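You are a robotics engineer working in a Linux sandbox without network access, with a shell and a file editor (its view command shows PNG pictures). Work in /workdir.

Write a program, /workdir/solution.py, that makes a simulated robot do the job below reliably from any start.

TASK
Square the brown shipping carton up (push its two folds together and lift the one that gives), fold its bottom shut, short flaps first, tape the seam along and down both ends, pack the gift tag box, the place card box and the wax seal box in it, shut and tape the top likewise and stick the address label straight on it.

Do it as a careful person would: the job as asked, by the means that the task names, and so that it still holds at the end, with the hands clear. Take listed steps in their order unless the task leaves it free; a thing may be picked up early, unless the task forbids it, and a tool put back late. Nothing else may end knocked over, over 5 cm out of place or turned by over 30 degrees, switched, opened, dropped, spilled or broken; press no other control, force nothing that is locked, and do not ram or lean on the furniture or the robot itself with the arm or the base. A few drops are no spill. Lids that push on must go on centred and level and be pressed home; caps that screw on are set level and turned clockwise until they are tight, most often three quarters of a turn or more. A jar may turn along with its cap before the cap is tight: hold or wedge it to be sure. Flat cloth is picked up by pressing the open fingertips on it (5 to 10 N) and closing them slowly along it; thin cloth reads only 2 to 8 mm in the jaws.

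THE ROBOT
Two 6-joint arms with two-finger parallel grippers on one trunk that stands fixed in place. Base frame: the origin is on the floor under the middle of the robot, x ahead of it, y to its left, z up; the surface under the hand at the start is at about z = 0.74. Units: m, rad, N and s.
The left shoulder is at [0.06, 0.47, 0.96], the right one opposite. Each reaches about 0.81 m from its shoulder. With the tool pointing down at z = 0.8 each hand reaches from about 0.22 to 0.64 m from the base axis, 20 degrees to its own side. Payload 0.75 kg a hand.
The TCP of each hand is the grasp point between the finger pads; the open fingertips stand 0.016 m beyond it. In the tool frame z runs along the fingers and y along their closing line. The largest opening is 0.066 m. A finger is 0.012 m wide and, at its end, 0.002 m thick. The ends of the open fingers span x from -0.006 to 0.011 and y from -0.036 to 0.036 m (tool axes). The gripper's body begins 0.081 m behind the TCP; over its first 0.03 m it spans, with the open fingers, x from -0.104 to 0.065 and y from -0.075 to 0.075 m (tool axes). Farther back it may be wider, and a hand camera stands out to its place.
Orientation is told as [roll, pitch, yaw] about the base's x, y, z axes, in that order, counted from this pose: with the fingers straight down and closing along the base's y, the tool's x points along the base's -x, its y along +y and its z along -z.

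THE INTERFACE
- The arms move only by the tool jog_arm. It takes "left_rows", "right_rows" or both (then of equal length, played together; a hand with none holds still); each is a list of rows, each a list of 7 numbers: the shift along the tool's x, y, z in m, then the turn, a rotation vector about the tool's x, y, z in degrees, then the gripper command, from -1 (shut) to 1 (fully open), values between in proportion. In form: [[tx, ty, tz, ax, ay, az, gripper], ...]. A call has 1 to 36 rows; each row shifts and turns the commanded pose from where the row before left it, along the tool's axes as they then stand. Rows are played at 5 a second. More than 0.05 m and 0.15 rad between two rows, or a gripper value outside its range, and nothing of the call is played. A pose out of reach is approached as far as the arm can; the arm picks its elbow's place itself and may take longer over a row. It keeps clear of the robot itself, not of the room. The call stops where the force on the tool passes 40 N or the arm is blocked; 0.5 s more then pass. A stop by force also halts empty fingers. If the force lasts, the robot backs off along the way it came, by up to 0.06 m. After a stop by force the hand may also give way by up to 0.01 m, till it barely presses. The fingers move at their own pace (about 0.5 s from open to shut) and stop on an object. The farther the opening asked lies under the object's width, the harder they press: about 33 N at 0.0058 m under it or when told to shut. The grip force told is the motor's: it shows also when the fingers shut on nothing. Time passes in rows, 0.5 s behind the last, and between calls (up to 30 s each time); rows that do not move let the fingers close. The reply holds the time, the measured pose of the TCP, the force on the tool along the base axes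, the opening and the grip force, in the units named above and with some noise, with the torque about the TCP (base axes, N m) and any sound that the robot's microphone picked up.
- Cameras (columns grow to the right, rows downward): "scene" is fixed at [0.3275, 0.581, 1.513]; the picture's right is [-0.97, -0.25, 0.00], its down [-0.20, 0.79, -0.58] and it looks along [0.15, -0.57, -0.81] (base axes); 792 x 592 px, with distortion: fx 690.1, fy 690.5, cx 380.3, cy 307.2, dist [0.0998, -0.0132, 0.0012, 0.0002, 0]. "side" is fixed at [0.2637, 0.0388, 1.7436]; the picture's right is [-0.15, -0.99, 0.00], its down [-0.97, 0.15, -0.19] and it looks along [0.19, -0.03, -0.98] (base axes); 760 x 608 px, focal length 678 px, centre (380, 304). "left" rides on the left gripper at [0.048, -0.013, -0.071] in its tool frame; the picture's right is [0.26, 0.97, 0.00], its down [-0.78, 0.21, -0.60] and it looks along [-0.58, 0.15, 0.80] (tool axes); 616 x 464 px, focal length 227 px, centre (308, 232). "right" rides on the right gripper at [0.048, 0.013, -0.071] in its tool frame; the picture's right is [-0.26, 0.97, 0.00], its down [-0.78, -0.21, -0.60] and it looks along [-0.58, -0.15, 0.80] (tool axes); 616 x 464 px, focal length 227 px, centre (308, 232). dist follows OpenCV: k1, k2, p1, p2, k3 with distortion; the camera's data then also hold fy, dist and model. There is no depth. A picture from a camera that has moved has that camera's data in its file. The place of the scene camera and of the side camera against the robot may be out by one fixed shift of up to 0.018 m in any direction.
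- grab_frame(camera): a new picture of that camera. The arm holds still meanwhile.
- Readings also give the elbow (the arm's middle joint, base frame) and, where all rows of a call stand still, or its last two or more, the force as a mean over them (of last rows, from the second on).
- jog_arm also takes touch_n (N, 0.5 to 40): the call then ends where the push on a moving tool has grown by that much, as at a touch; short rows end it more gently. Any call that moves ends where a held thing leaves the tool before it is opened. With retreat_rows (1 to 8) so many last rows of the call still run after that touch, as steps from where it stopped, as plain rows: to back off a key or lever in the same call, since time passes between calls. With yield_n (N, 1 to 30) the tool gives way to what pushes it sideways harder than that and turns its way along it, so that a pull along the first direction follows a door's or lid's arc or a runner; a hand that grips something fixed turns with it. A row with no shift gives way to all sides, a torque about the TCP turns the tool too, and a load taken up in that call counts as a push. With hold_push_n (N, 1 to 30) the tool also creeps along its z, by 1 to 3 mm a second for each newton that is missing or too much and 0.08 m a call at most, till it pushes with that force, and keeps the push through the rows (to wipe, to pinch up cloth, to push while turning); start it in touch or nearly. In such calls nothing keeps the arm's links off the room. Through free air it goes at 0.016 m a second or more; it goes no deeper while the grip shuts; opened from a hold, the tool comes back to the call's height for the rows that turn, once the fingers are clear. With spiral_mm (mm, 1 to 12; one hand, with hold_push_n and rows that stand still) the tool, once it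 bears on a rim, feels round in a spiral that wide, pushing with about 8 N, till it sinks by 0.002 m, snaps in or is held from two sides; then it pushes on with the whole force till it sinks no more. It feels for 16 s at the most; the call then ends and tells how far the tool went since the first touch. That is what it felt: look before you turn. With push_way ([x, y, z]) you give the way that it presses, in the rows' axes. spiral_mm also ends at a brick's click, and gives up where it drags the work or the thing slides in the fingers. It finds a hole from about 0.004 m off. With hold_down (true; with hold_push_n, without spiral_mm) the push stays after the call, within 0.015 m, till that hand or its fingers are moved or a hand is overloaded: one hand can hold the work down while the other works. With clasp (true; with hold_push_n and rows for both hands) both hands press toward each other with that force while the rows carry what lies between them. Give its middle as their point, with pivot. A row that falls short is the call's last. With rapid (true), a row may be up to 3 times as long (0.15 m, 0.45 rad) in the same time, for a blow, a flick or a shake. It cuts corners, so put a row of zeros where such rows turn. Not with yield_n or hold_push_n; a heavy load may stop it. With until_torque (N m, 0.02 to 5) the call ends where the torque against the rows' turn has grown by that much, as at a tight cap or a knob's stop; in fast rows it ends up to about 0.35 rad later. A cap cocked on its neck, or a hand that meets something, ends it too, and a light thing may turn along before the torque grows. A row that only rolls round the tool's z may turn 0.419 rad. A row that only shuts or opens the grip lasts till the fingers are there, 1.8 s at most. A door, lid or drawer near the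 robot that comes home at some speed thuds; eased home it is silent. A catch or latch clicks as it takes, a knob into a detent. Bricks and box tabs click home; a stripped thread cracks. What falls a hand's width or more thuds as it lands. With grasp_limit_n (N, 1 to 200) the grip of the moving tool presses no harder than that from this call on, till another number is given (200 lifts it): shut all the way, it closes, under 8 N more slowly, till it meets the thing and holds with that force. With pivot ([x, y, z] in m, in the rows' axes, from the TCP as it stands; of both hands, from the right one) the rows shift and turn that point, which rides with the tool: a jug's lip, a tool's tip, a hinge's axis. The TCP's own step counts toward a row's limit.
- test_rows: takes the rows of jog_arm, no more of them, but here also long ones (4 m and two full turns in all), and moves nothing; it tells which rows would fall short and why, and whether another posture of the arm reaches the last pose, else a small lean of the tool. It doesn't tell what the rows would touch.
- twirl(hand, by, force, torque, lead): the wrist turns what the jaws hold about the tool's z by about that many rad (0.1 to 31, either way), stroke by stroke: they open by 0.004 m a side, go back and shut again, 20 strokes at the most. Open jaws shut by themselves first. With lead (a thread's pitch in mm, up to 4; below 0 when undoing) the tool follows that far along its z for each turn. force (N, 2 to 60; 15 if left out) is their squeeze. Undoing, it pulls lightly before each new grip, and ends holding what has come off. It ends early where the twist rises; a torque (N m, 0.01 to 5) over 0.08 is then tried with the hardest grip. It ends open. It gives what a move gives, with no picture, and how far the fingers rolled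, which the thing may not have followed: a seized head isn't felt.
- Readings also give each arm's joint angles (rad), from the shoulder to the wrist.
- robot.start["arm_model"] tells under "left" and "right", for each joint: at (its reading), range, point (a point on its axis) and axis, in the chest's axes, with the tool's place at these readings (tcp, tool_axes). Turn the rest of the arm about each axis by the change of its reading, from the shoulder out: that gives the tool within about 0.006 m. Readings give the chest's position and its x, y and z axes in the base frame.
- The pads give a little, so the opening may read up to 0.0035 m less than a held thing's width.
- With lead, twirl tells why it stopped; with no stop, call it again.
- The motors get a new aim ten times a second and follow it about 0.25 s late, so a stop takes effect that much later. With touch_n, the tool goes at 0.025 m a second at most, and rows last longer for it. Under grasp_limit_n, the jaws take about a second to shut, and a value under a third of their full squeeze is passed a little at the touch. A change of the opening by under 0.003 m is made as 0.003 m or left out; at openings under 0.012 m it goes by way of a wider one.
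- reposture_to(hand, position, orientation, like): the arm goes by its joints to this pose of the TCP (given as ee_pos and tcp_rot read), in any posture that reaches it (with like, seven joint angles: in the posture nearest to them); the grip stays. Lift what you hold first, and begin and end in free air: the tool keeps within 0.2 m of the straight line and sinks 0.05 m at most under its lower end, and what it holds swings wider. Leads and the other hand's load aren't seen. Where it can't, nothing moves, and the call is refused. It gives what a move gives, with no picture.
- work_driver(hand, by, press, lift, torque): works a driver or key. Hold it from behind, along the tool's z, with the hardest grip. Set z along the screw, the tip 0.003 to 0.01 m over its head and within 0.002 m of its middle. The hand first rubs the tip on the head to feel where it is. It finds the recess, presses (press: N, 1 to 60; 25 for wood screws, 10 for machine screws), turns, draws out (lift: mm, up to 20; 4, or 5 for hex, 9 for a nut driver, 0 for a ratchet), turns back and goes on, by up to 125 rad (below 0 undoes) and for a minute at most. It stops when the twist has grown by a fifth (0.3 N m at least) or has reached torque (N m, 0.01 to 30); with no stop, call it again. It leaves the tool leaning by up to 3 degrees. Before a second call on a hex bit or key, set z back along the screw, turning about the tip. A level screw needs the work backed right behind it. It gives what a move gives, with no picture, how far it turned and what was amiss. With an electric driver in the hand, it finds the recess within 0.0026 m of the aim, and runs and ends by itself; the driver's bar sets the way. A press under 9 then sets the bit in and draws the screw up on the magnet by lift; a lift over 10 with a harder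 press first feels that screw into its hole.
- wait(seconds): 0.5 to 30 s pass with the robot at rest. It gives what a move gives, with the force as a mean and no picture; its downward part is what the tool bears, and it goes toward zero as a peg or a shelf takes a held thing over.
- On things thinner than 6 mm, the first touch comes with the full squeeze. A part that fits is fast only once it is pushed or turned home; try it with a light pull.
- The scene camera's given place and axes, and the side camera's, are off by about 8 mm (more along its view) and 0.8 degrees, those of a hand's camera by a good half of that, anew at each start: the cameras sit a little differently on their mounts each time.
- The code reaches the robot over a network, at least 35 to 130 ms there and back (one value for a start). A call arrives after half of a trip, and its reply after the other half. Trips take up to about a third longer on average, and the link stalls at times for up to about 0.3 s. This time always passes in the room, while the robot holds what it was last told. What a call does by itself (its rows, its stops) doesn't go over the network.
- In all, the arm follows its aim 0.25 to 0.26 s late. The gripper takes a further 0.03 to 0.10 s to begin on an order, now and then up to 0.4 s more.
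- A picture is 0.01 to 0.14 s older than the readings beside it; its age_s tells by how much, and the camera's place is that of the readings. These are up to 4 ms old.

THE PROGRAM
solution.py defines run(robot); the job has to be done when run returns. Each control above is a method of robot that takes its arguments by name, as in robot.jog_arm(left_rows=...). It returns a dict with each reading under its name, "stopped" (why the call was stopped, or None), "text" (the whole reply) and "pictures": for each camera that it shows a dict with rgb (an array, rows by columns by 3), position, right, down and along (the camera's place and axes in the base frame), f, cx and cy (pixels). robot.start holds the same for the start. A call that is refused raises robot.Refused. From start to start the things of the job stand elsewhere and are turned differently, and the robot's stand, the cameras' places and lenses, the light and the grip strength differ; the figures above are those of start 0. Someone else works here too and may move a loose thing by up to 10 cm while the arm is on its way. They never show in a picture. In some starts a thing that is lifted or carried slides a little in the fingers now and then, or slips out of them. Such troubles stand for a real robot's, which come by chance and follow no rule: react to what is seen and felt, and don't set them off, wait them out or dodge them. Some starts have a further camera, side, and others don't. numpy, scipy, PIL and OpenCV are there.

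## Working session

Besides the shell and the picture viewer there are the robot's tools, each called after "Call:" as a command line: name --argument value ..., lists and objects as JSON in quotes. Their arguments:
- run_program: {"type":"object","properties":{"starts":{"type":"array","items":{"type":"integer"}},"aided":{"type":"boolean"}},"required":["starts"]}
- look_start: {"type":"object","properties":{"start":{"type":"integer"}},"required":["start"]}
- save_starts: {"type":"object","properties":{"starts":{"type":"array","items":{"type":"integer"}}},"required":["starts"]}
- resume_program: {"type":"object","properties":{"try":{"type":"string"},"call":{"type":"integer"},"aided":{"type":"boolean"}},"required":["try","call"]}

Start 0 reads:
t: 0.0
left_ee_pos: [0.3283, 0.1303, 1.0185]
left_tcp_rot: [0.014, 0.009, -0.004]
left_wrist_force: [-1.1, -0.3, -1.1]
left_wrist_torque: [-0.02, 0.0, 0.01]
left_finger_gap: 0.0659
left_grip_force: 0.1
left_joint angles: [0.902, 0.267, 0.0, 1.354, -0.002, 1.536, 0.899]
left_elbow: [0.1449, 0.3632, 1.2341]
right_ee_pos: [0.3721, -0.1873, 0.9752]
right_tcp_rot: [-0.008, 0.011, 0.005]
right_wrist_force: [-0.1, -0.1, -0.8]
right_wrist_torque: [-0.01, 0.03, 0.01]
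right_finger_gap: 0.0659
right_grip_force: 0.0
right_joint angles: [0.737, 0.244, 0.0, 1.532, 0.002, 1.379, 0.73]
right_elbow: [0.1568, -0.382, 1.2369]
chest position: [0.0001, 0.0001, 0.96]
chest axes: [[1.0, 0.0, 0.0], [0.0, 1.0, 0.0], [0.0, 0.0, 1.0]]
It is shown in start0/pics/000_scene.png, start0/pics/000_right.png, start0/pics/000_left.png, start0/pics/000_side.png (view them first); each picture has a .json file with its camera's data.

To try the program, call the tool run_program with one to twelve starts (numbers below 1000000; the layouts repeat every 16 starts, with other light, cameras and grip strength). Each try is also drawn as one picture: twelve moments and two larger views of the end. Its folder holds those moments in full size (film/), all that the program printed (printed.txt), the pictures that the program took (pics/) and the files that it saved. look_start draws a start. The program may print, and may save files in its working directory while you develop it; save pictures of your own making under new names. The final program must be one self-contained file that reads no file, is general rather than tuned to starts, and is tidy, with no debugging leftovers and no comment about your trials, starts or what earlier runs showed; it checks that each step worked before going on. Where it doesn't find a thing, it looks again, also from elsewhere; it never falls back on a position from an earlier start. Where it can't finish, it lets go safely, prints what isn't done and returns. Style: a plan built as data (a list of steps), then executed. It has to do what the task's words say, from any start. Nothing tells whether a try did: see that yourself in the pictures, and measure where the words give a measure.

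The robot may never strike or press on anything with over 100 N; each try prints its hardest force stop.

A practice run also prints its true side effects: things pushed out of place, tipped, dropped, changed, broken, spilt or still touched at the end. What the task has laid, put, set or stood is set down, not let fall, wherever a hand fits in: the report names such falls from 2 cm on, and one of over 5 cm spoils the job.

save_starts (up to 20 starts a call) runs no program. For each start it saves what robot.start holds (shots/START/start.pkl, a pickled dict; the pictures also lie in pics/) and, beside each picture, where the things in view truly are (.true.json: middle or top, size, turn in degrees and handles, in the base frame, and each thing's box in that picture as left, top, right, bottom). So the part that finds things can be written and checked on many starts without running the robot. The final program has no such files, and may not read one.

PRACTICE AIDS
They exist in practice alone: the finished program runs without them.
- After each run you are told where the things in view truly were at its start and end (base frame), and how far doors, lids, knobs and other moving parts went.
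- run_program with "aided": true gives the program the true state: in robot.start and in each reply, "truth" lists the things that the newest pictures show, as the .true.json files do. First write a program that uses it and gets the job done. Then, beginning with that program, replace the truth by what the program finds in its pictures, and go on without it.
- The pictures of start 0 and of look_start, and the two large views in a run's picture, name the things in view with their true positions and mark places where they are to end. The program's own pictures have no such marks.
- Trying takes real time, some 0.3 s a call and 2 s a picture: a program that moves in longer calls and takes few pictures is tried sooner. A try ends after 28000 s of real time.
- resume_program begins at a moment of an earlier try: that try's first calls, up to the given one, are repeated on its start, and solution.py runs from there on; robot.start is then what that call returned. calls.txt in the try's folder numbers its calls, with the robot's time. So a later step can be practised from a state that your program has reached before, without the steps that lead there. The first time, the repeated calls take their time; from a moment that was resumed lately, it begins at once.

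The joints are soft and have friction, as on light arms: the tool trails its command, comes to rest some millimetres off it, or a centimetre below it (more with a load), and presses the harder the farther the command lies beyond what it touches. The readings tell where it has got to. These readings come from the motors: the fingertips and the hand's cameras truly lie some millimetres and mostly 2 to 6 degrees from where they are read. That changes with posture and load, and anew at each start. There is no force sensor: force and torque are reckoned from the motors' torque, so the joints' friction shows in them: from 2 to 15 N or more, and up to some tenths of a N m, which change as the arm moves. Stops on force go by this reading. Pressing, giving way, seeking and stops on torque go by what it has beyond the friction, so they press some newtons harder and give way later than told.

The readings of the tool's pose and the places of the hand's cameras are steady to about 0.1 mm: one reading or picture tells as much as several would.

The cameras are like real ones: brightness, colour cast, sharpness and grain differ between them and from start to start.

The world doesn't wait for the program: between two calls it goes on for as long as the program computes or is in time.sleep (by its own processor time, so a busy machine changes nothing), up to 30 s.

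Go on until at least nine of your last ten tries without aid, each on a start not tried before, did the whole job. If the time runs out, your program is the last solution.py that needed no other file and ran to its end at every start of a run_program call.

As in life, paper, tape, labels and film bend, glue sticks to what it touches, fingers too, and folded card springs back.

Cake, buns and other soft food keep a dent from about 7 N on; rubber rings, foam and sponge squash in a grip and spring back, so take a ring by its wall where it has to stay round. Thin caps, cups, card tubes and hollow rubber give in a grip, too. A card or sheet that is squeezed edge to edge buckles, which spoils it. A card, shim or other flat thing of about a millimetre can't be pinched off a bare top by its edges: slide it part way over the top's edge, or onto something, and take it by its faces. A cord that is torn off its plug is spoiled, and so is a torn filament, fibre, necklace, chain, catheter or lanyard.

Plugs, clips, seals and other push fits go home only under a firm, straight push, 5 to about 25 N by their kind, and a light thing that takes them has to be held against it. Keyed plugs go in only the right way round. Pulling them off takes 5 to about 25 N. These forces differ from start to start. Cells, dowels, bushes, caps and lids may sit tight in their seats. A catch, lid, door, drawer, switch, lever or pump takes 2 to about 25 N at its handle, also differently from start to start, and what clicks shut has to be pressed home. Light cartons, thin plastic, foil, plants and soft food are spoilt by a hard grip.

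```bash
cd /workdir; ls -laR . | head -50; cat start0/pics/*.json; nproc; free -g; python3 -c "import numpy, scipy, cv2, PIL; print(numpy.__version__, scipy.__version__, cv2.__version__, PIL.__version__)"; python3 --version; pip list 2>/dev/null
```

```text
.:
total 16
drwxr-xr-x  4 agent agent 4096 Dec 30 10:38 .
drwxr-xr-x 22 root  root  4096 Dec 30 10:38 ..
drwxr-xr-x  2 agent agent 4096 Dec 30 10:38 pics
drwxr-xr-x  3 agent agent 4096 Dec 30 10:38 start0

./pics:
total 8
drwxr-xr-x 2 agent agent 4096 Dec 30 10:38 .
drwxr-xr-x 4 agent agent 4096 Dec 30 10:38 ..

./start0:
total 12
drwxr-xr-x 3 agent agent 4096 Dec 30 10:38 .
drwxr-xr-x 4 agent agent 4096 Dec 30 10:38 ..
drwxr-xr-x 2 agent agent 4096 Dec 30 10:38 pics

./start0/pics:
total 2200
drwxr-xr-x 2 agent agent   4096 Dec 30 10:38 .
drwxr-xr-x 3 agent agent   4096 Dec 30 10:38 ..
-rw-r--r-- 1 agent agent    198 Jan  1  1970 000_left.json
-rw-r--r-- 1 agent agent 406763 Jan  1  1970 000_left.png
-rw-r--r-- 1 agent agent    198 Jan  1  1970 000_right.json
-rw-r--r-- 1 agent agent 427417 Jan  1  1970 000_right.png
-rw-r--r-- 1 agent agent    273 Jan  1  1970 000_scene.json
-rw-r--r-- 1 agent agent 747185 Jan  1  1970 000_scene.png
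-rw-r--r-- 1 agent agent    194 Jan  1  1970 000_side.json
-rw-r--r-- 1 agent agent 637705 Jan  1  1970 000_side.png
{"position": [0.2799, 0.1168, 1.0894], "right": [-0.2505, 0.9681, 0.0156], "down": [0.7821, 0.1928, 0.5925], "along": [0.5706, 0.1606, -0.8054], "f": 226.9, "cx": 308.0, "cy": 232.0, "age_s": 0.025}{"position": [0.3245, -0.1755, 1.0457], "right": [0.2533, 0.9674, -0.0111], "down": [0.7828, -0.1982, 0.59], "along": [0.5685, -0.158, -0.8073], "f": 226.9, "cx": 308.0, "cy": 232.0, "age_s": 0.038}{"position": [0.3275, 0.581, 1.513], "right": [-0.9685, -0.2491, 0.0], "down": [-0.2022, 0.7862, -0.584], "along": [0.1455, -0.5656, -0.8117], "f": 690.1, "cx": 380.3, "cy": 307.2, "fy": 690.5, "dist": [0.0998, -0.0132, 0.0012, 0.0002, 0], "model": "radial", "age_s": 0.07}{"position": [0.2637, 0.0388, 1.7436], "right": [-0.153, -0.9882, 0.0], "down": [-0.97, 0.1502, -0.191], "along": [0.1888, -0.0292, -0.9816], "f": 677.5, "cx": 380.0, "cy": 304.0, "age_s": 0.08}2
               total        used        free      shared  buff/cache   available
Mem:               3           0           3           0           0           3
Swap:              0           0           0
2.3.5 1.16.1 4.12.0 12.3.0
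Python 3.13.15
```

View /workdir/start0/pics/000_scene.png

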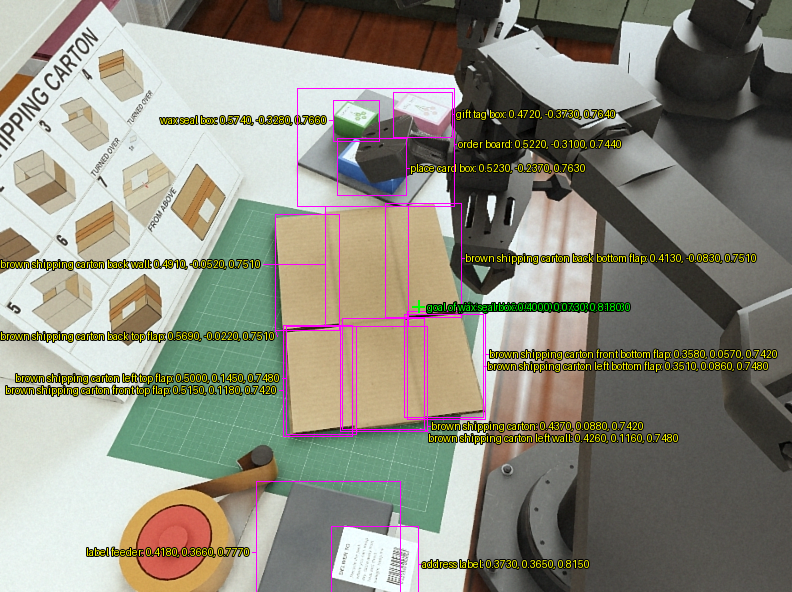

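View /workdir/start0/pics/000_side.png

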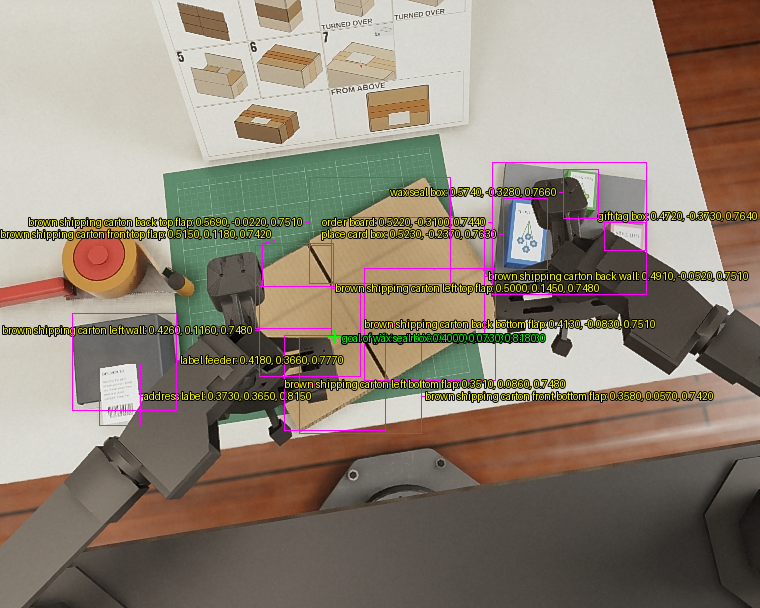

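View /workdir/start0/pics/000_left.png

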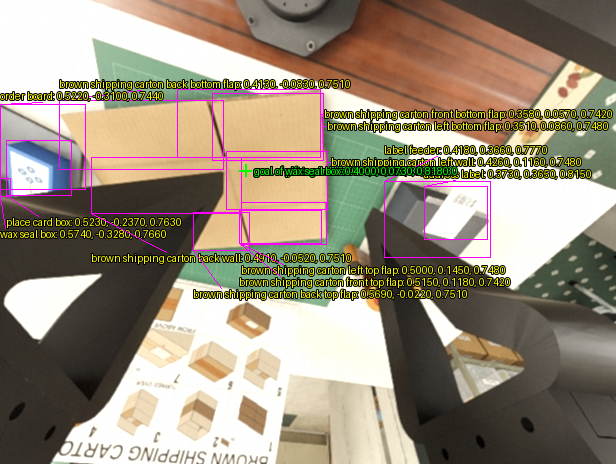

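View /workdir/start0/pics/000_right.png

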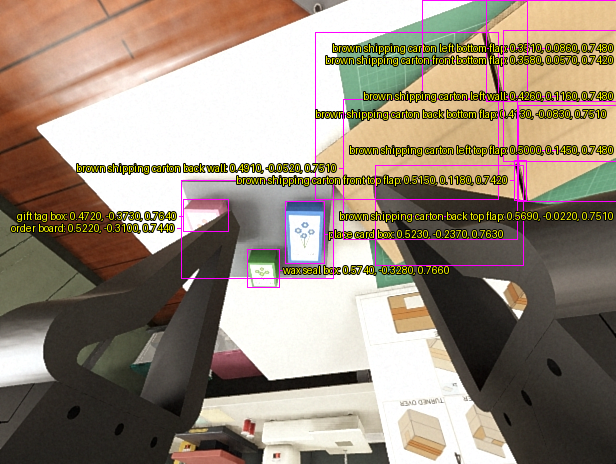

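Call:
save_starts --starts '[0,1,2,3,4,5,6,7,8,9,10,11,12,13,14,15]'

```text
shots/0: start.pkl, pics/000_scene.true.json, pics/000_right.true.json, pics/000_left.true.json, pics/000_side.true.json
shots/1: start.pkl, pics/000_scene.true.json, pics/000_right.true.json, pics/000_left.true.json, pics/000_side.true.json
shots/2: start.pkl, pics/000_scene.true.json, pics/000_right.true.json, pics/000_left.true.json, pics/000_side.true.json
shots/3: start.pkl, pics/000_scene.true.json, pics/000_right.true.json, pics/000_left.true.json, pics/000_side.true.json
shots/4: start.pkl, pics/000_scene.true.json, pics/000_right.true.json, pics/000_left.true.json, pics/000_side.true.json
shots/5: start.pkl, pics/000_scene.true.json, pics/000_right.true.json, pics/000_left.true.json, pics/000_side.true.json
shots/6: start.pkl, pics/000_scene.true.json, pics/000_right.true.json, pics/000_left.true.json, pics/000_side.true.json
shots/7: start.pkl, pics/000_scene.true.json, pics/000_right.true.json, pics/000_left.true.json, pics/000_side.true.json
shots/8: start.pkl, pics/000_scene.true.json, pics/000_right.true.json, pics/000_left.true.json, pics/000_side.true.json
shots/9: start.pkl, pics/000_scene.true.json, pics/000_right.true.json, pics/000_left.true.json, pics/000_side.true.json
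shots/10: start.pkl, pics/000_scene.true.json, pics/000_right.true.json, pics/000_left.true.json, pics/000_side.true.json
shots/11: start.pkl, pics/000_scene.true.json, pics/000_right.true.json, pics/000_left.true.json, pics/000_side.true.json
shots/12: start.pkl, pics/000_scene.true.json, pics/000_right.true.json, pics/000_left.true.json, pics/000_side.true.json
shots/13: start.pkl, pics/000_scene.true.json, pics/000_right.true.json, pics/000_left.true.json, pics/000_side.true.json
shots/14: start.pkl, pics/000_scene.true.json, pics/000_right.true.json, pics/000_left.true.json, pics/000_side.true.json
shots/15: start.pkl, pics/000_scene.true.json, pics/000_right.true.json, pics/000_left.true.json, pics/000_side.true.json
```

```bash
cd /workdir; ls -R shots/0; for c in scene side right left; do echo $c; cat shots/0/pics/000_$c.true.json; echo; done; python3 -c "
import pickle
s=pickle.load(open('shots/0/start.pkl','rb'))
for k,v in s.items():
    if k=='pictures':
        for c,p in v.items(): print(c,{a:(b if a!='rgb' else b.shape) for a,b in p.items()})
    else: print(k,':',v)
"
```

```text
shots/0:
pics
start.pkl

shots/0/pics:
000_left.json
000_left.png
000_left.true.json
000_right.json
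000_right.png
000_right.true.json
000_scene.json
000_scene.png
000_scene.true.json
000_side.json
000_side.png
000_side.true.json
scene
{"time_s": 0.0, "things": [{"name": "brown shipping carton", "centre": [0.437, 0.088, 0.742], "size": [0.21, 0.091, 0.004], "yaw": -69.0, "tilt": 0, "foot_top_z": [0.74, 0.743], "box": [340, 326, 427, 431]}, {"name": "gift tag box", "centre": [0.472, -0.373, 0.764], "size": [0.05, 0.085, 0.032], "yaw": 73.0, "tilt": 0, "foot_top_z": [0.748, 0.78], "box": [393, 92, 452, 137]}, {"name": "brown shipping carton inside", "top": [0.4, 0.073, 0.818], "size": [0.198, 0.138], "yaw": -69.0}, {"name": "place card box", "centre": [0.523, -0.237, 0.763], "size": [0.054, 0.1, 0.03], "yaw": 73.0, "tilt": 0, "foot_top_z": [0.748, 0.778], "box": [337, 138, 406, 195]}, {"name": "wax seal box", "centre": [0.574, -0.328, 0.766], "size": [0.045, 0.06, 0.036], "yaw": 73.0, "tilt": 0, "foot_top_z": [0.748, 0.784], "box": [333, 100, 379, 141]}, {"name": "address label", "centre": [0.373, 0.365, 0.815], "size": [0.05, 0.076, 0.0], "yaw": -90.0, "tilt": 0, "foot_top_z": [0.815, 0.816], "box": [331, 526, 418, 597]}, {"name": "brown shipping carton back bottom flap", "centre": [0.413, -0.083, 0.751], "handles": [[0.398, -0.125, 0.751]], "moves": "turns", "axis": [0.36, -0.93, 0.0], "pivot": [0.449, -0.069, 0.751], "now": 0.0, "shut_open": [90.0, 0.0], "box": [385, 203, 461, 317]}, {"name": "brown shipping carton left bottom flap", "centre": [0.351, 0.086, 0.748], "handles": [[0.332, 0.053, 0.749]], "moves": "turns", "axis": [0.36, -0.93, 0.03], "pivot": [0.387, 0.1, 0.748], "now": 0.0, "shut_open": [90.0, 0.0], "box": [404, 314, 483, 417]}, {"name": "brown shipping carton back wall", "centre": [0.491, -0.052, 0.751], "moves": "turns", "axis": [-0.93, -0.36, 0.0], "pivot":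 [0.529, -0.15, 0.749], "now": 178.0, "shut_open": [90.0, 0.0], "box": [325, 206, 408, 326]}, {"name": "brown shipping carton front bottom flap", "centre": [0.358, 0.057, 0.742], "handles": [[0.318, 0.078, 0.742]], "moves": "turns", "axis": [-0.36, 0.93, 0.0], "pivot": [0.394, 0.071, 0.742], "now": 0.0, "shut_open": [90.0, 0.0], "box": [407, 311, 485, 419]}, {"name": "brown shipping carton left wall", "centre": [0.426, 0.116, 0.748], "moves": "turns", "axis": [-0.93, -0.36, 0.0], "pivot": [0.453, 0.046, 0.749], "now": 2.0, "shut_open": [90.0, 0.0], "box": [342, 318, 424, 429]}, {"name": "order board", "centre": [0.522, -0.31, 0.744], "size": [0.22, 0.2, 0.008], "yaw": 73.0, "tilt": 0, "foot_top_z": [0.74, 0.748], "box": [297, 88, 454, 206]}, {"name": "brown shipping carton left top flap", "centre": [0.5, 0.145, 0.748], "handles": [[0.528, 0.155, 0.748]], "moves": "turns", "axis": [-0.36, 0.93, -0.03], "pivot": [0.464, 0.131, 0.748], "now": 0.0, "shut_open": [90.0, 0.0], "box": [286, 326, 356, 434]}, {"name": "brown shipping carton front top flap", "centre": [0.515, 0.118, 0.742], "handles": [[0.542, 0.129, 0.742]], "moves": "turns", "axis": [0.36, -0.93, 0.0], "pivot": [0.479, 0.104, 0.742], "now": 0.0, "shut_open": [90.0, 0.0], "box": [283, 325, 352, 436]}, {"name": "brown shipping carton back top flap", "centre": [0.569, -0.022, 0.751], "handles": [[0.597, -0.011, 0.751]], "moves": "turns", "axis": [-0.36, 0.93, 0.0], "pivot": [0.534, -0.036, 0.751], "now": 0.0, "shut_open": [90.0, 0.0], "box": [275, 214, 339, 330]}, {"name": "label feeder", "centre": [0.418, 0.366, 0.777], "size": [0.12, 0.118, 0.075], "yaw": -90.0, "tilt": 0, "foot_top_z": [0.74, 0.815], "box": [256, 481, 400, 618]}]}
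side
{"time_s": 0.0, "things": [{"name": "brown shipping carton", "centre": [0.437, 0.088, 0.742], "size": [0.21, 0.091, 0.004], "yaw": -69.0, "tilt": 0, "foot_top_z": [0.74, 0.743]}, {"name": "gift tag box", "centre": [0.472, -0.373, 0.764], "size": [0.05, 0.085, 0.032], "yaw": 73.0, "tilt": 0, "foot_top_z": [0.748, 0.78], "box": [604, 222, 645, 250]}, {"name": "brown shipping carton inside", "top": [0.4, 0.073, 0.818], "size": [0.198, 0.138], "yaw": -69.0}, {"name": "place card box", "centre": [0.523, -0.237, 0.763], "size": [0.054, 0.1, 0.03], "yaw": 73.0, "tilt": 0, "foot_top_z": [0.748, 0.778], "box": [503, 198, 547, 269]}, {"name": "wax seal box", "centre": [0.574, -0.328, 0.766], "size": [0.045, 0.06, 0.036], "yaw": 73.0, "tilt": 0, "foot_top_z": [0.748, 0.784], "box": [563, 169, 598, 218]}, {"name": "address label", "centre": [0.373, 0.365, 0.815], "size": [0.05, 0.076, 0.0], "yaw": -90.0, "tilt": 0, "foot_top_z": [0.815, 0.816], "box": [99, 363, 140, 425]}, {"name": "brown shipping carton back bottom flap", "centre": [0.413, -0.083, 0.751], "handles": [[0.398, -0.125, 0.751]], "moves": "turns", "axis": [0.36, -0.93, 0.0], "pivot": [0.449, -0.069, 0.751], "now": 0.0, "shut_open": [90.0, 0.0], "box": [364, 268, 495, 380]}, {"name": "brown shipping carton left bottom flap", "centre": [0.351, 0.086, 0.748], "handles": [[0.332, 0.053, 0.749]], "moves": "turns", "axis": [0.36, -0.93, 0.03], "pivot": [0.387, 0.1, 0.748], "now": 0.0, "shut_open": [90.0, 0.0], "box": [284, 335, 385, 430]}, {"name": "brown shipping carton back wall", "centre": [0.491, -0.052, 0.751], "moves": "turns", "axis": [-0.93, -0.36, 0.0], "pivot": [0.529, -0.15, 0.749], "now": 178.0, "shut_open": [90.0, 0.0], "box": [331, 217, 484, 337]}, {"name": "brown shipping carton front bottom flap", "centre":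 [0.358, 0.057, 0.742], "handles": [[0.318, 0.078, 0.742]], "moves": "turns", "axis": [-0.36, 0.93, 0.0], "pivot": [0.394, 0.071, 0.742], "now": 0.0, "shut_open": [90.0, 0.0], "box": [299, 337, 421, 433]}, {"name": "brown shipping carton left wall", "centre": [0.426, 0.116, 0.748], "moves": "turns", "axis": [-0.93, -0.36, 0.0], "pivot": [0.453, 0.046, 0.749], "now": 2.0, "shut_open": [90.0, 0.0], "box": [259, 286, 360, 376]}, {"name": "order board", "centre": [0.522, -0.31, 0.744], "size": [0.22, 0.2, 0.008], "yaw": 73.0, "tilt": 0, "foot_top_z": [0.74, 0.748], "box": [492, 162, 646, 294]}, {"name": "brown shipping carton left top flap", "centre": [0.5, 0.145, 0.748], "handles": [[0.528, 0.155, 0.748]], "moves": "turns", "axis": [-0.36, 0.93, -0.03], "pivot": [0.464, 0.131, 0.748], "now": 0.0, "shut_open": [90.0, 0.0], "box": [255, 245, 331, 328]}, {"name": "brown shipping carton front top flap", "centre": [0.515, 0.118, 0.742], "handles": [[0.542, 0.129, 0.742]], "moves": "turns", "axis": [0.36, -0.93, 0.0], "pivot": [0.479, 0.104, 0.742], "now": 0.0, "shut_open": [90.0, 0.0], "box": [262, 243, 333, 286]}, {"name": "brown shipping carton back top flap", "centre": [0.569, -0.022, 0.751], "handles": [[0.597, -0.011, 0.751]], "moves": "turns", "axis": [-0.36, 0.93, 0.0], "pivot": [0.534, -0.036, 0.751], "now": 0.0, "shut_open": [90.0, 0.0], "box": [309, 177, 450, 283]}, {"name": "label feeder", "centre": [0.418, 0.366, 0.777], "size": [0.12, 0.118, 0.075], "yaw": -90.0, "tilt": 0, "foot_top_z": [0.74, 0.815], "box": [72, 313, 176, 410]}]}
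right
{"time_s": 0.0, "things": [{"name": "brown shipping carton", "centre": [0.437, 0.088, 0.742], "size": [0.21, 0.091, 0.004], "yaw": -69.0, "tilt": 0, "foot_top_z": [0.74, 0.743]}, {"name": "gift tag box", "centre": [0.472, -0.373, 0.764], "size": [0.05, 0.085, 0.032], "yaw": 73.0, "tilt": 0, "foot_top_z": [0.748, 0.78], "box": [183, 199, 228, 231]}, {"name": "brown shipping carton inside", "top": [0.4, 0.073, 0.818], "size": [0.198, 0.138], "yaw": -69.0}, {"name": "place card box", "centre": [0.523, -0.237, 0.763], "size": [0.054, 0.1, 0.03], "yaw": 73.0, "tilt": 0, "foot_top_z": [0.748, 0.778], "box": [285, 201, 324, 263]}, {"name": "wax seal box", "centre": [0.574, -0.328, 0.766], "size": [0.045, 0.06, 0.036], "yaw": 73.0, "tilt": 0, "foot_top_z": [0.748, 0.784], "box": [247, 249, 279, 287]}, {"name": "address label", "centre": [0.373, 0.365, 0.815], "size": [0.05, 0.076, 0.0], "yaw": -90.0, "tilt": 0, "foot_top_z": [0.815, 0.816]}, {"name": "brown shipping carton back bottom flap", "centre": [0.413, -0.083, 0.751], "handles": [[0.398, -0.125, 0.751]], "moves": "turns", "axis": [0.36, -0.93, 0.0], "pivot": [0.449, -0.069, 0.751], "now": 0.0, "shut_open": [90.0, 0.0], "box": [315, 32, 498, 199]}, {"name": "brown shipping carton left bottom flap", "centre": [0.351, 0.086, 0.748], "handles": [[0.332, 0.053, 0.749]], "moves": "turns", "axis": [0.36, -0.93, 0.03], "pivot": [0.387, 0.1, 0.748], "now": 0.0, "shut_open": [90.0, 0.0], "box": [486, 0, 616, 101]}, {"name": "brown shipping carton back wall", "centre": [0.491, -0.052, 0.751], "moves": "turns", "axis": [-0.93, -0.36, 0.0], "pivot": [0.529, -0.15, 0.749], "now": 178.0, "shut_open": [90.0, 0.0], "box": [343, 99, 517, 239]}, {"name": "brown shipping carton front bottom flap", "centre": [0.358, 0.057, 0.742], "handles":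 [[0.318, 0.078, 0.742]], "moves": "turns", "axis": [-0.36, 0.93, 0.0], "pivot": [0.394, 0.071, 0.742], "now": 0.0, "shut_open": [90.0, 0.0], "box": [422, 0, 527, 98]}, {"name": "brown shipping carton left wall", "centre": [0.426, 0.116, 0.748], "moves": "turns", "axis": [-0.93, -0.36, 0.0], "pivot": [0.453, 0.046, 0.749], "now": 2.0, "shut_open": [90.0, 0.0], "box": [503, 30, 616, 161]}, {"name": "order board", "centre": [0.522, -0.31, 0.744], "size": [0.22, 0.2, 0.008], "yaw": 73.0, "tilt": 0, "foot_top_z": [0.74, 0.748], "box": [181, 180, 333, 278]}, {"name": "brown shipping carton left top flap", "centre": [0.5, 0.145, 0.748], "handles": [[0.528, 0.155, 0.748]], "moves": "turns", "axis": [-0.36, 0.93, -0.03], "pivot": [0.464, 0.131, 0.748], "now": 0.0, "shut_open": [90.0, 0.0], "box": [518, 105, 616, 201]}, {"name": "brown shipping carton front top flap", "centre": [0.515, 0.118, 0.742], "handles": [[0.542, 0.129, 0.742]], "moves": "turns", "axis": [0.36, -0.93, 0.0], "pivot": [0.479, 0.104, 0.742], "now": 0.0, "shut_open": [90.0, 0.0], "box": [514, 160, 526, 200]}, {"name": "brown shipping carton back top flap", "centre": [0.569, -0.022, 0.751], "handles": [[0.597, -0.011, 0.751]], "moves": "turns", "axis": [-0.36, 0.93, 0.0], "pivot": [0.534, -0.036, 0.751], "now": 0.0, "shut_open": [90.0, 0.0], "box": [375, 165, 523, 265]}, {"name": "label feeder", "centre": [0.418, 0.366, 0.777], "size": [0.12, 0.118, 0.075], "yaw": -90.0, "tilt": 0, "foot_top_z": [0.74, 0.815]}]}
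left
{"time_s": 0.0, "things": [{"name": "brown shipping carton", "centre": [0.437, 0.088, 0.742], "size": [0.21, 0.091, 0.004], "yaw": -69.0, "tilt": 0, "foot_top_z": [0.74, 0.743]}, {"name": "gift tag box", "centre": [0.472, -0.373, 0.764], "size": [0.05, 0.085, 0.032], "yaw": 73.0, "tilt": 0, "foot_top_z": [0.748, 0.78]}, {"name": "brown shipping carton inside", "top": [0.4, 0.073, 0.818], "size": [0.198, 0.138], "yaw": -69.0}, {"name": "place card box", "centre": [0.523, -0.237, 0.763], "size": [0.054, 0.1, 0.03], "yaw": 73.0, "tilt": 0, "foot_top_z": [0.748, 0.778], "box": [6, 140, 71, 195]}, {"name": "wax seal box", "centre": [0.574, -0.328, 0.766], "size": [0.045, 0.06, 0.036], "yaw": 73.0, "tilt": 0, "foot_top_z": [0.748, 0.784], "box": [0, 178, 10, 196]}, {"name": "address label", "centre": [0.373, 0.365, 0.815], "size": [0.05, 0.076, 0.0], "yaw": -90.0, "tilt": 0, "foot_top_z": [0.815, 0.816], "box": [424, 186, 487, 239]}, {"name": "brown shipping carton back bottom flap", "centre": [0.413, -0.083, 0.751], "handles": [[0.398, -0.125, 0.751]], "moves": "turns", "axis": [0.36, -0.93, 0.0], "pivot": [0.449, -0.069, 0.751], "now": 0.0, "shut_open": [90.0, 0.0], "box": [59, 100, 223, 169]}, {"name": "brown shipping carton left bottom flap", "centre": [0.351, 0.086, 0.748], "handles": [[0.332, 0.053, 0.749]], "moves": "turns", "axis": [0.36, -0.93, 0.03], "pivot": [0.387, 0.1, 0.748], "now": 0.0, "shut_open": [90.0, 0.0], "box": [212, 93, 323, 160]}, {"name": "brown shipping carton back wall", "centre": [0.491, -0.052, 0.751], "moves": "turns", "axis": [-0.93, -0.36, 0.0], "pivot": [0.529, -0.15, 0.749], "now": 178.0, "shut_open": [90.0, 0.0], "box": [91, 157, 241, 213]}, {"name": "brown shipping carton front bottom flap", "centre": [0.358, 0.057, 0.742], "handles":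 [[0.318, 0.078, 0.742]], "moves": "turns", "axis": [-0.36, 0.93, 0.0], "pivot": [0.394, 0.071, 0.742], "now": 0.0, "shut_open": [90.0, 0.0], "box": [177, 89, 320, 157]}, {"name": "brown shipping carton left wall", "centre": [0.426, 0.116, 0.748], "moves": "turns", "axis": [-0.93, -0.36, 0.0], "pivot": [0.453, 0.046, 0.749], "now": 2.0, "shut_open": [90.0, 0.0], "box": [226, 151, 327, 209]}, {"name": "order board", "centre": [0.522, -0.31, 0.744], "size": [0.22, 0.2, 0.008], "yaw": 73.0, "tilt": 0, "foot_top_z": [0.74, 0.748], "box": [0, 104, 85, 189]}, {"name": "brown shipping carton left top flap", "centre": [0.5, 0.145, 0.748], "handles": [[0.528, 0.155, 0.748]], "moves": "turns", "axis": [-0.36, 0.93, -0.03], "pivot": [0.464, 0.131, 0.748], "now": 0.0, "shut_open": [90.0, 0.0], "box": [241, 202, 326, 244]}, {"name": "brown shipping carton front top flap", "centre": [0.515, 0.118, 0.742], "handles": [[0.542, 0.129, 0.742]], "moves": "turns", "axis": [0.36, -0.93, 0.0], "pivot": [0.479, 0.104, 0.742], "now": 0.0, "shut_open": [90.0, 0.0], "box": [239, 210, 321, 243]}, {"name": "brown shipping carton back top flap", "centre": [0.569, -0.022, 0.751], "handles": [[0.597, -0.011, 0.751]], "moves": "turns", "axis": [-0.36, 0.93, 0.0], "pivot": [0.534, -0.036, 0.751], "now": 0.0, "shut_open": [90.0, 0.0], "box": [193, 212, 249, 250]}, {"name": "label feeder", "centre": [0.418, 0.366, 0.777], "size": [0.12, 0.118, 0.075], "yaw": -90.0, "tilt": 0, "foot_top_z": [0.74, 0.815], "box": [384, 181, 490, 257]}]}
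stopped : None
text : t: 0.0
left_ee_pos: [0.3283, 0.1303, 1.0185]
left_tcp_rot: [0.014, 0.009, -0.004]
left_wrist_force: [-1.1, -0.3, -1.1]
left_wrist_torque: [-0.02, 0.0, 0.01]
left_finger_gap: 0.0659
left_grip_force: 0.1
left_joint angles: [0.902, 0.267, 0.0, 1.354, -0.002, 1.536, 0.899]
left_elbow: [0.1449, 0.3632, 1.2341]
right_ee_pos: [0.3721, -0.1873, 0.9752]
right_tcp_rot: [-0.008, 0.011, 0.005]
right_wrist_force: [-0.1, -0.1, -0.8]
right_wrist_torque: [-0.01, 0.03, 0.01]
right_finger_gap: 0.0659
right_grip_force: 0.0
right_joint angles: [0.737, 0.244, 0.0, 1.532, 0.002, 1.379, 0.73]
right_elbow: [0.1568, -0.382, 1.2369]
chest position: [0.0001, 0.0001, 0.96]
chest axes: [[1.0, 0.0, 0.0], [0.0, 1.0, 0.0], [0.0, 0.0, 1.0]]
t : 0.0
left_ee_pos : [0.3283, 0.1303, 1.0185]
left_tcp_rot : [0.014, 0.009, -0.004]
left_wrist_force : [-1.1, -0.3, -1.1]
left_wrist_torque : [-0.02, 0.0, 0.01]
left_finger_gap : 0.0659
left_grip_force : 0.1
left_joint angles : [0.902, 0.267, 0.0, 1.354, -0.002, 1.536, 0.899]
left_elbow : [0.1449, 0.3632, 1.2341]
right_ee_pos : [0.3721, -0.1873, 0.9752]
right_tcp_rot : [-0.008, 0.011, 0.005]
right_wrist_force : [-0.1, -0.1, -0.8]
right_wrist_torque : [-0.01, 0.03, 0.01]
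right_finger_gap : 0.0659
right_grip_force : 0.0
right_joint angles : [0.737, 0.244, 0.0, 1.532, 0.002, 1.379, 0.73]
right_elbow : [0.1568, -0.382, 1.2369]
chest position : [0.0001, 0.0001, 0.96]
chest axes : [[1.0, 0.0, 0.0], [0.0, 1.0, 0.0], [0.0, 0.0, 1.0]]
scene {'position': array([0.3275, 0.581 , 1.513 ]), 'right': array([-0.9685, -0.2491,  0.    ]), 'down': array([-0.2022,  0.7862, -0.584 ]), 'along': array([ 0.1455, -0.5656, -0.8117]), 'f': 690.1, 'cx': 380.3, 'cy': 307.2, 'fy': 690.5, 'dist': array([ 0.0998, -0.0132,  0.0012,  0.0002,  0.    ]), 'model': 'radial', 'age_s': 0.07, 'rgb': (592, 792, 3)}
right {'position': array([ 0.3245, -0.1755,  1.0457]), 'right': array([ 0.2533,  0.9674, -0.0111]), 'down': array([ 0.7828, -0.1982,  0.59  ]), 'along': array([ 0.5685, -0.158 , -0.8073]), 'f': 226.9, 'cx': 308.0, 'cy': 232.0, 'age_s': 0.038, 'rgb': (464, 616, 3)}
left {'position': array([0.2799, 0.1168, 1.0894]), 'right': array([-0.2505,  0.9681,  0.0156]), 'down': array([0.7821, 0.1928, 0.5925]), 'along': array([ 0.5706,  0.1606, -0.8054]), 'f': 226.9, 'cx': 308.0, 'cy': 232.0, 'age_s': 0.025, 'rgb': (464, 616, 3)}
side {'position': array([0.2637, 0.0388, 1.7436]), 'right': array([-0.153 , -0.9882,  0.    ]), 'down': array([-0.97  ,  0.1502, -0.191 ]), 'along': array([ 0.1888, -0.0292, -0.9816]), 'f': 677.5, 'cx': 380.0, 'cy': 304.0, 'age_s': 0.08, 'rgb': (608, 760, 3)}
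arm_model : {'left': {'at': [0.90321, 0.26669, 0.0, 1.35507, -0.00122, 1.53641, 0.89902], 'range': [[-3.05433, 3.05433], [-1.81514, 1.22173], [0.0, 0.0], [0.03491, 3.10669], [-3.05433, 3.05433], [-1.8326, 2.19911], [-3.05433, 3.05433]], 'point': [[0.06, 0.47, -0.048], [0.06, 0.47, 0.0], [0.06, 0.47, 0.0], [0.1445, 0.3628, 0.2737], [0.2682, 0.2059, 0.2635], [0.33, 0.1275, 0.2584], [0.329, 0.129, 0.1536]], 'axis': [[0.0, 0.0, -1.0], [0.7853, 0.6191, 0.0], [0.0, 0.0, 0.0], [0.7853, 0.6191, 0.0], [-0.6183, 0.7843, 0.0511], [0.7853, 0.6191, 0.0012], [0.0095, -0.0139, 0.9999]], 'slides': [False, False, False, False, False, False, False], 'tcp': [0.3282, 0.1303, 0.0587], 'tool_axes': [[-1.0, 0.0034, 0.0087], [0.0035, 0.9999, 0.0139], [-0.0087, 0.0139, -0.9999]]}, 'right': {'at': [0.73566, 0.2447, 0.0, 1.53327, 0.00157, 1.37794, 0.72972], 'range': [[-3.05433, 3.05433], [-1.81514, 1.22173], [0.0, 0.0], [0.03491, 3.10669], [-3.05433, 3.05433], [-1.8326, 2.19911], [-3.05433, 3.05433]], 'point': [[0.06, -0.47, -0.0481], [0.06, -0.47, 0.0], [0.06, -0.47, 0.0], [0.1567, -0.3825, 0.2766], [0.3018, -0.2511, 0.2355], [0.3744, -0.1854, 0.2149], [0.3731, -0.1863, 0.1102]], 'axis': [[0.0, 0.0, 1.0], [-0.6711, 0.7414, 0.0], [0.0, 0.0, 0.0], [-0.6711, 0.7414, 0.0], [0.7255, 0.6568, -0.2056], [-0.6709, 0.7416, 0.0016], [-0.0117, -0.0084, -0.9999]], 'slides': [False, False, False, False, False, False, False], 'tcp': [0.3721, -0.1871, 0.0152], 'tool_axes': [[-0.9999, -0.0048, 0.011], [-0.0049, 1.0, -0.0084], [-0.0109, -0.0084, -0.9999]]}}
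```

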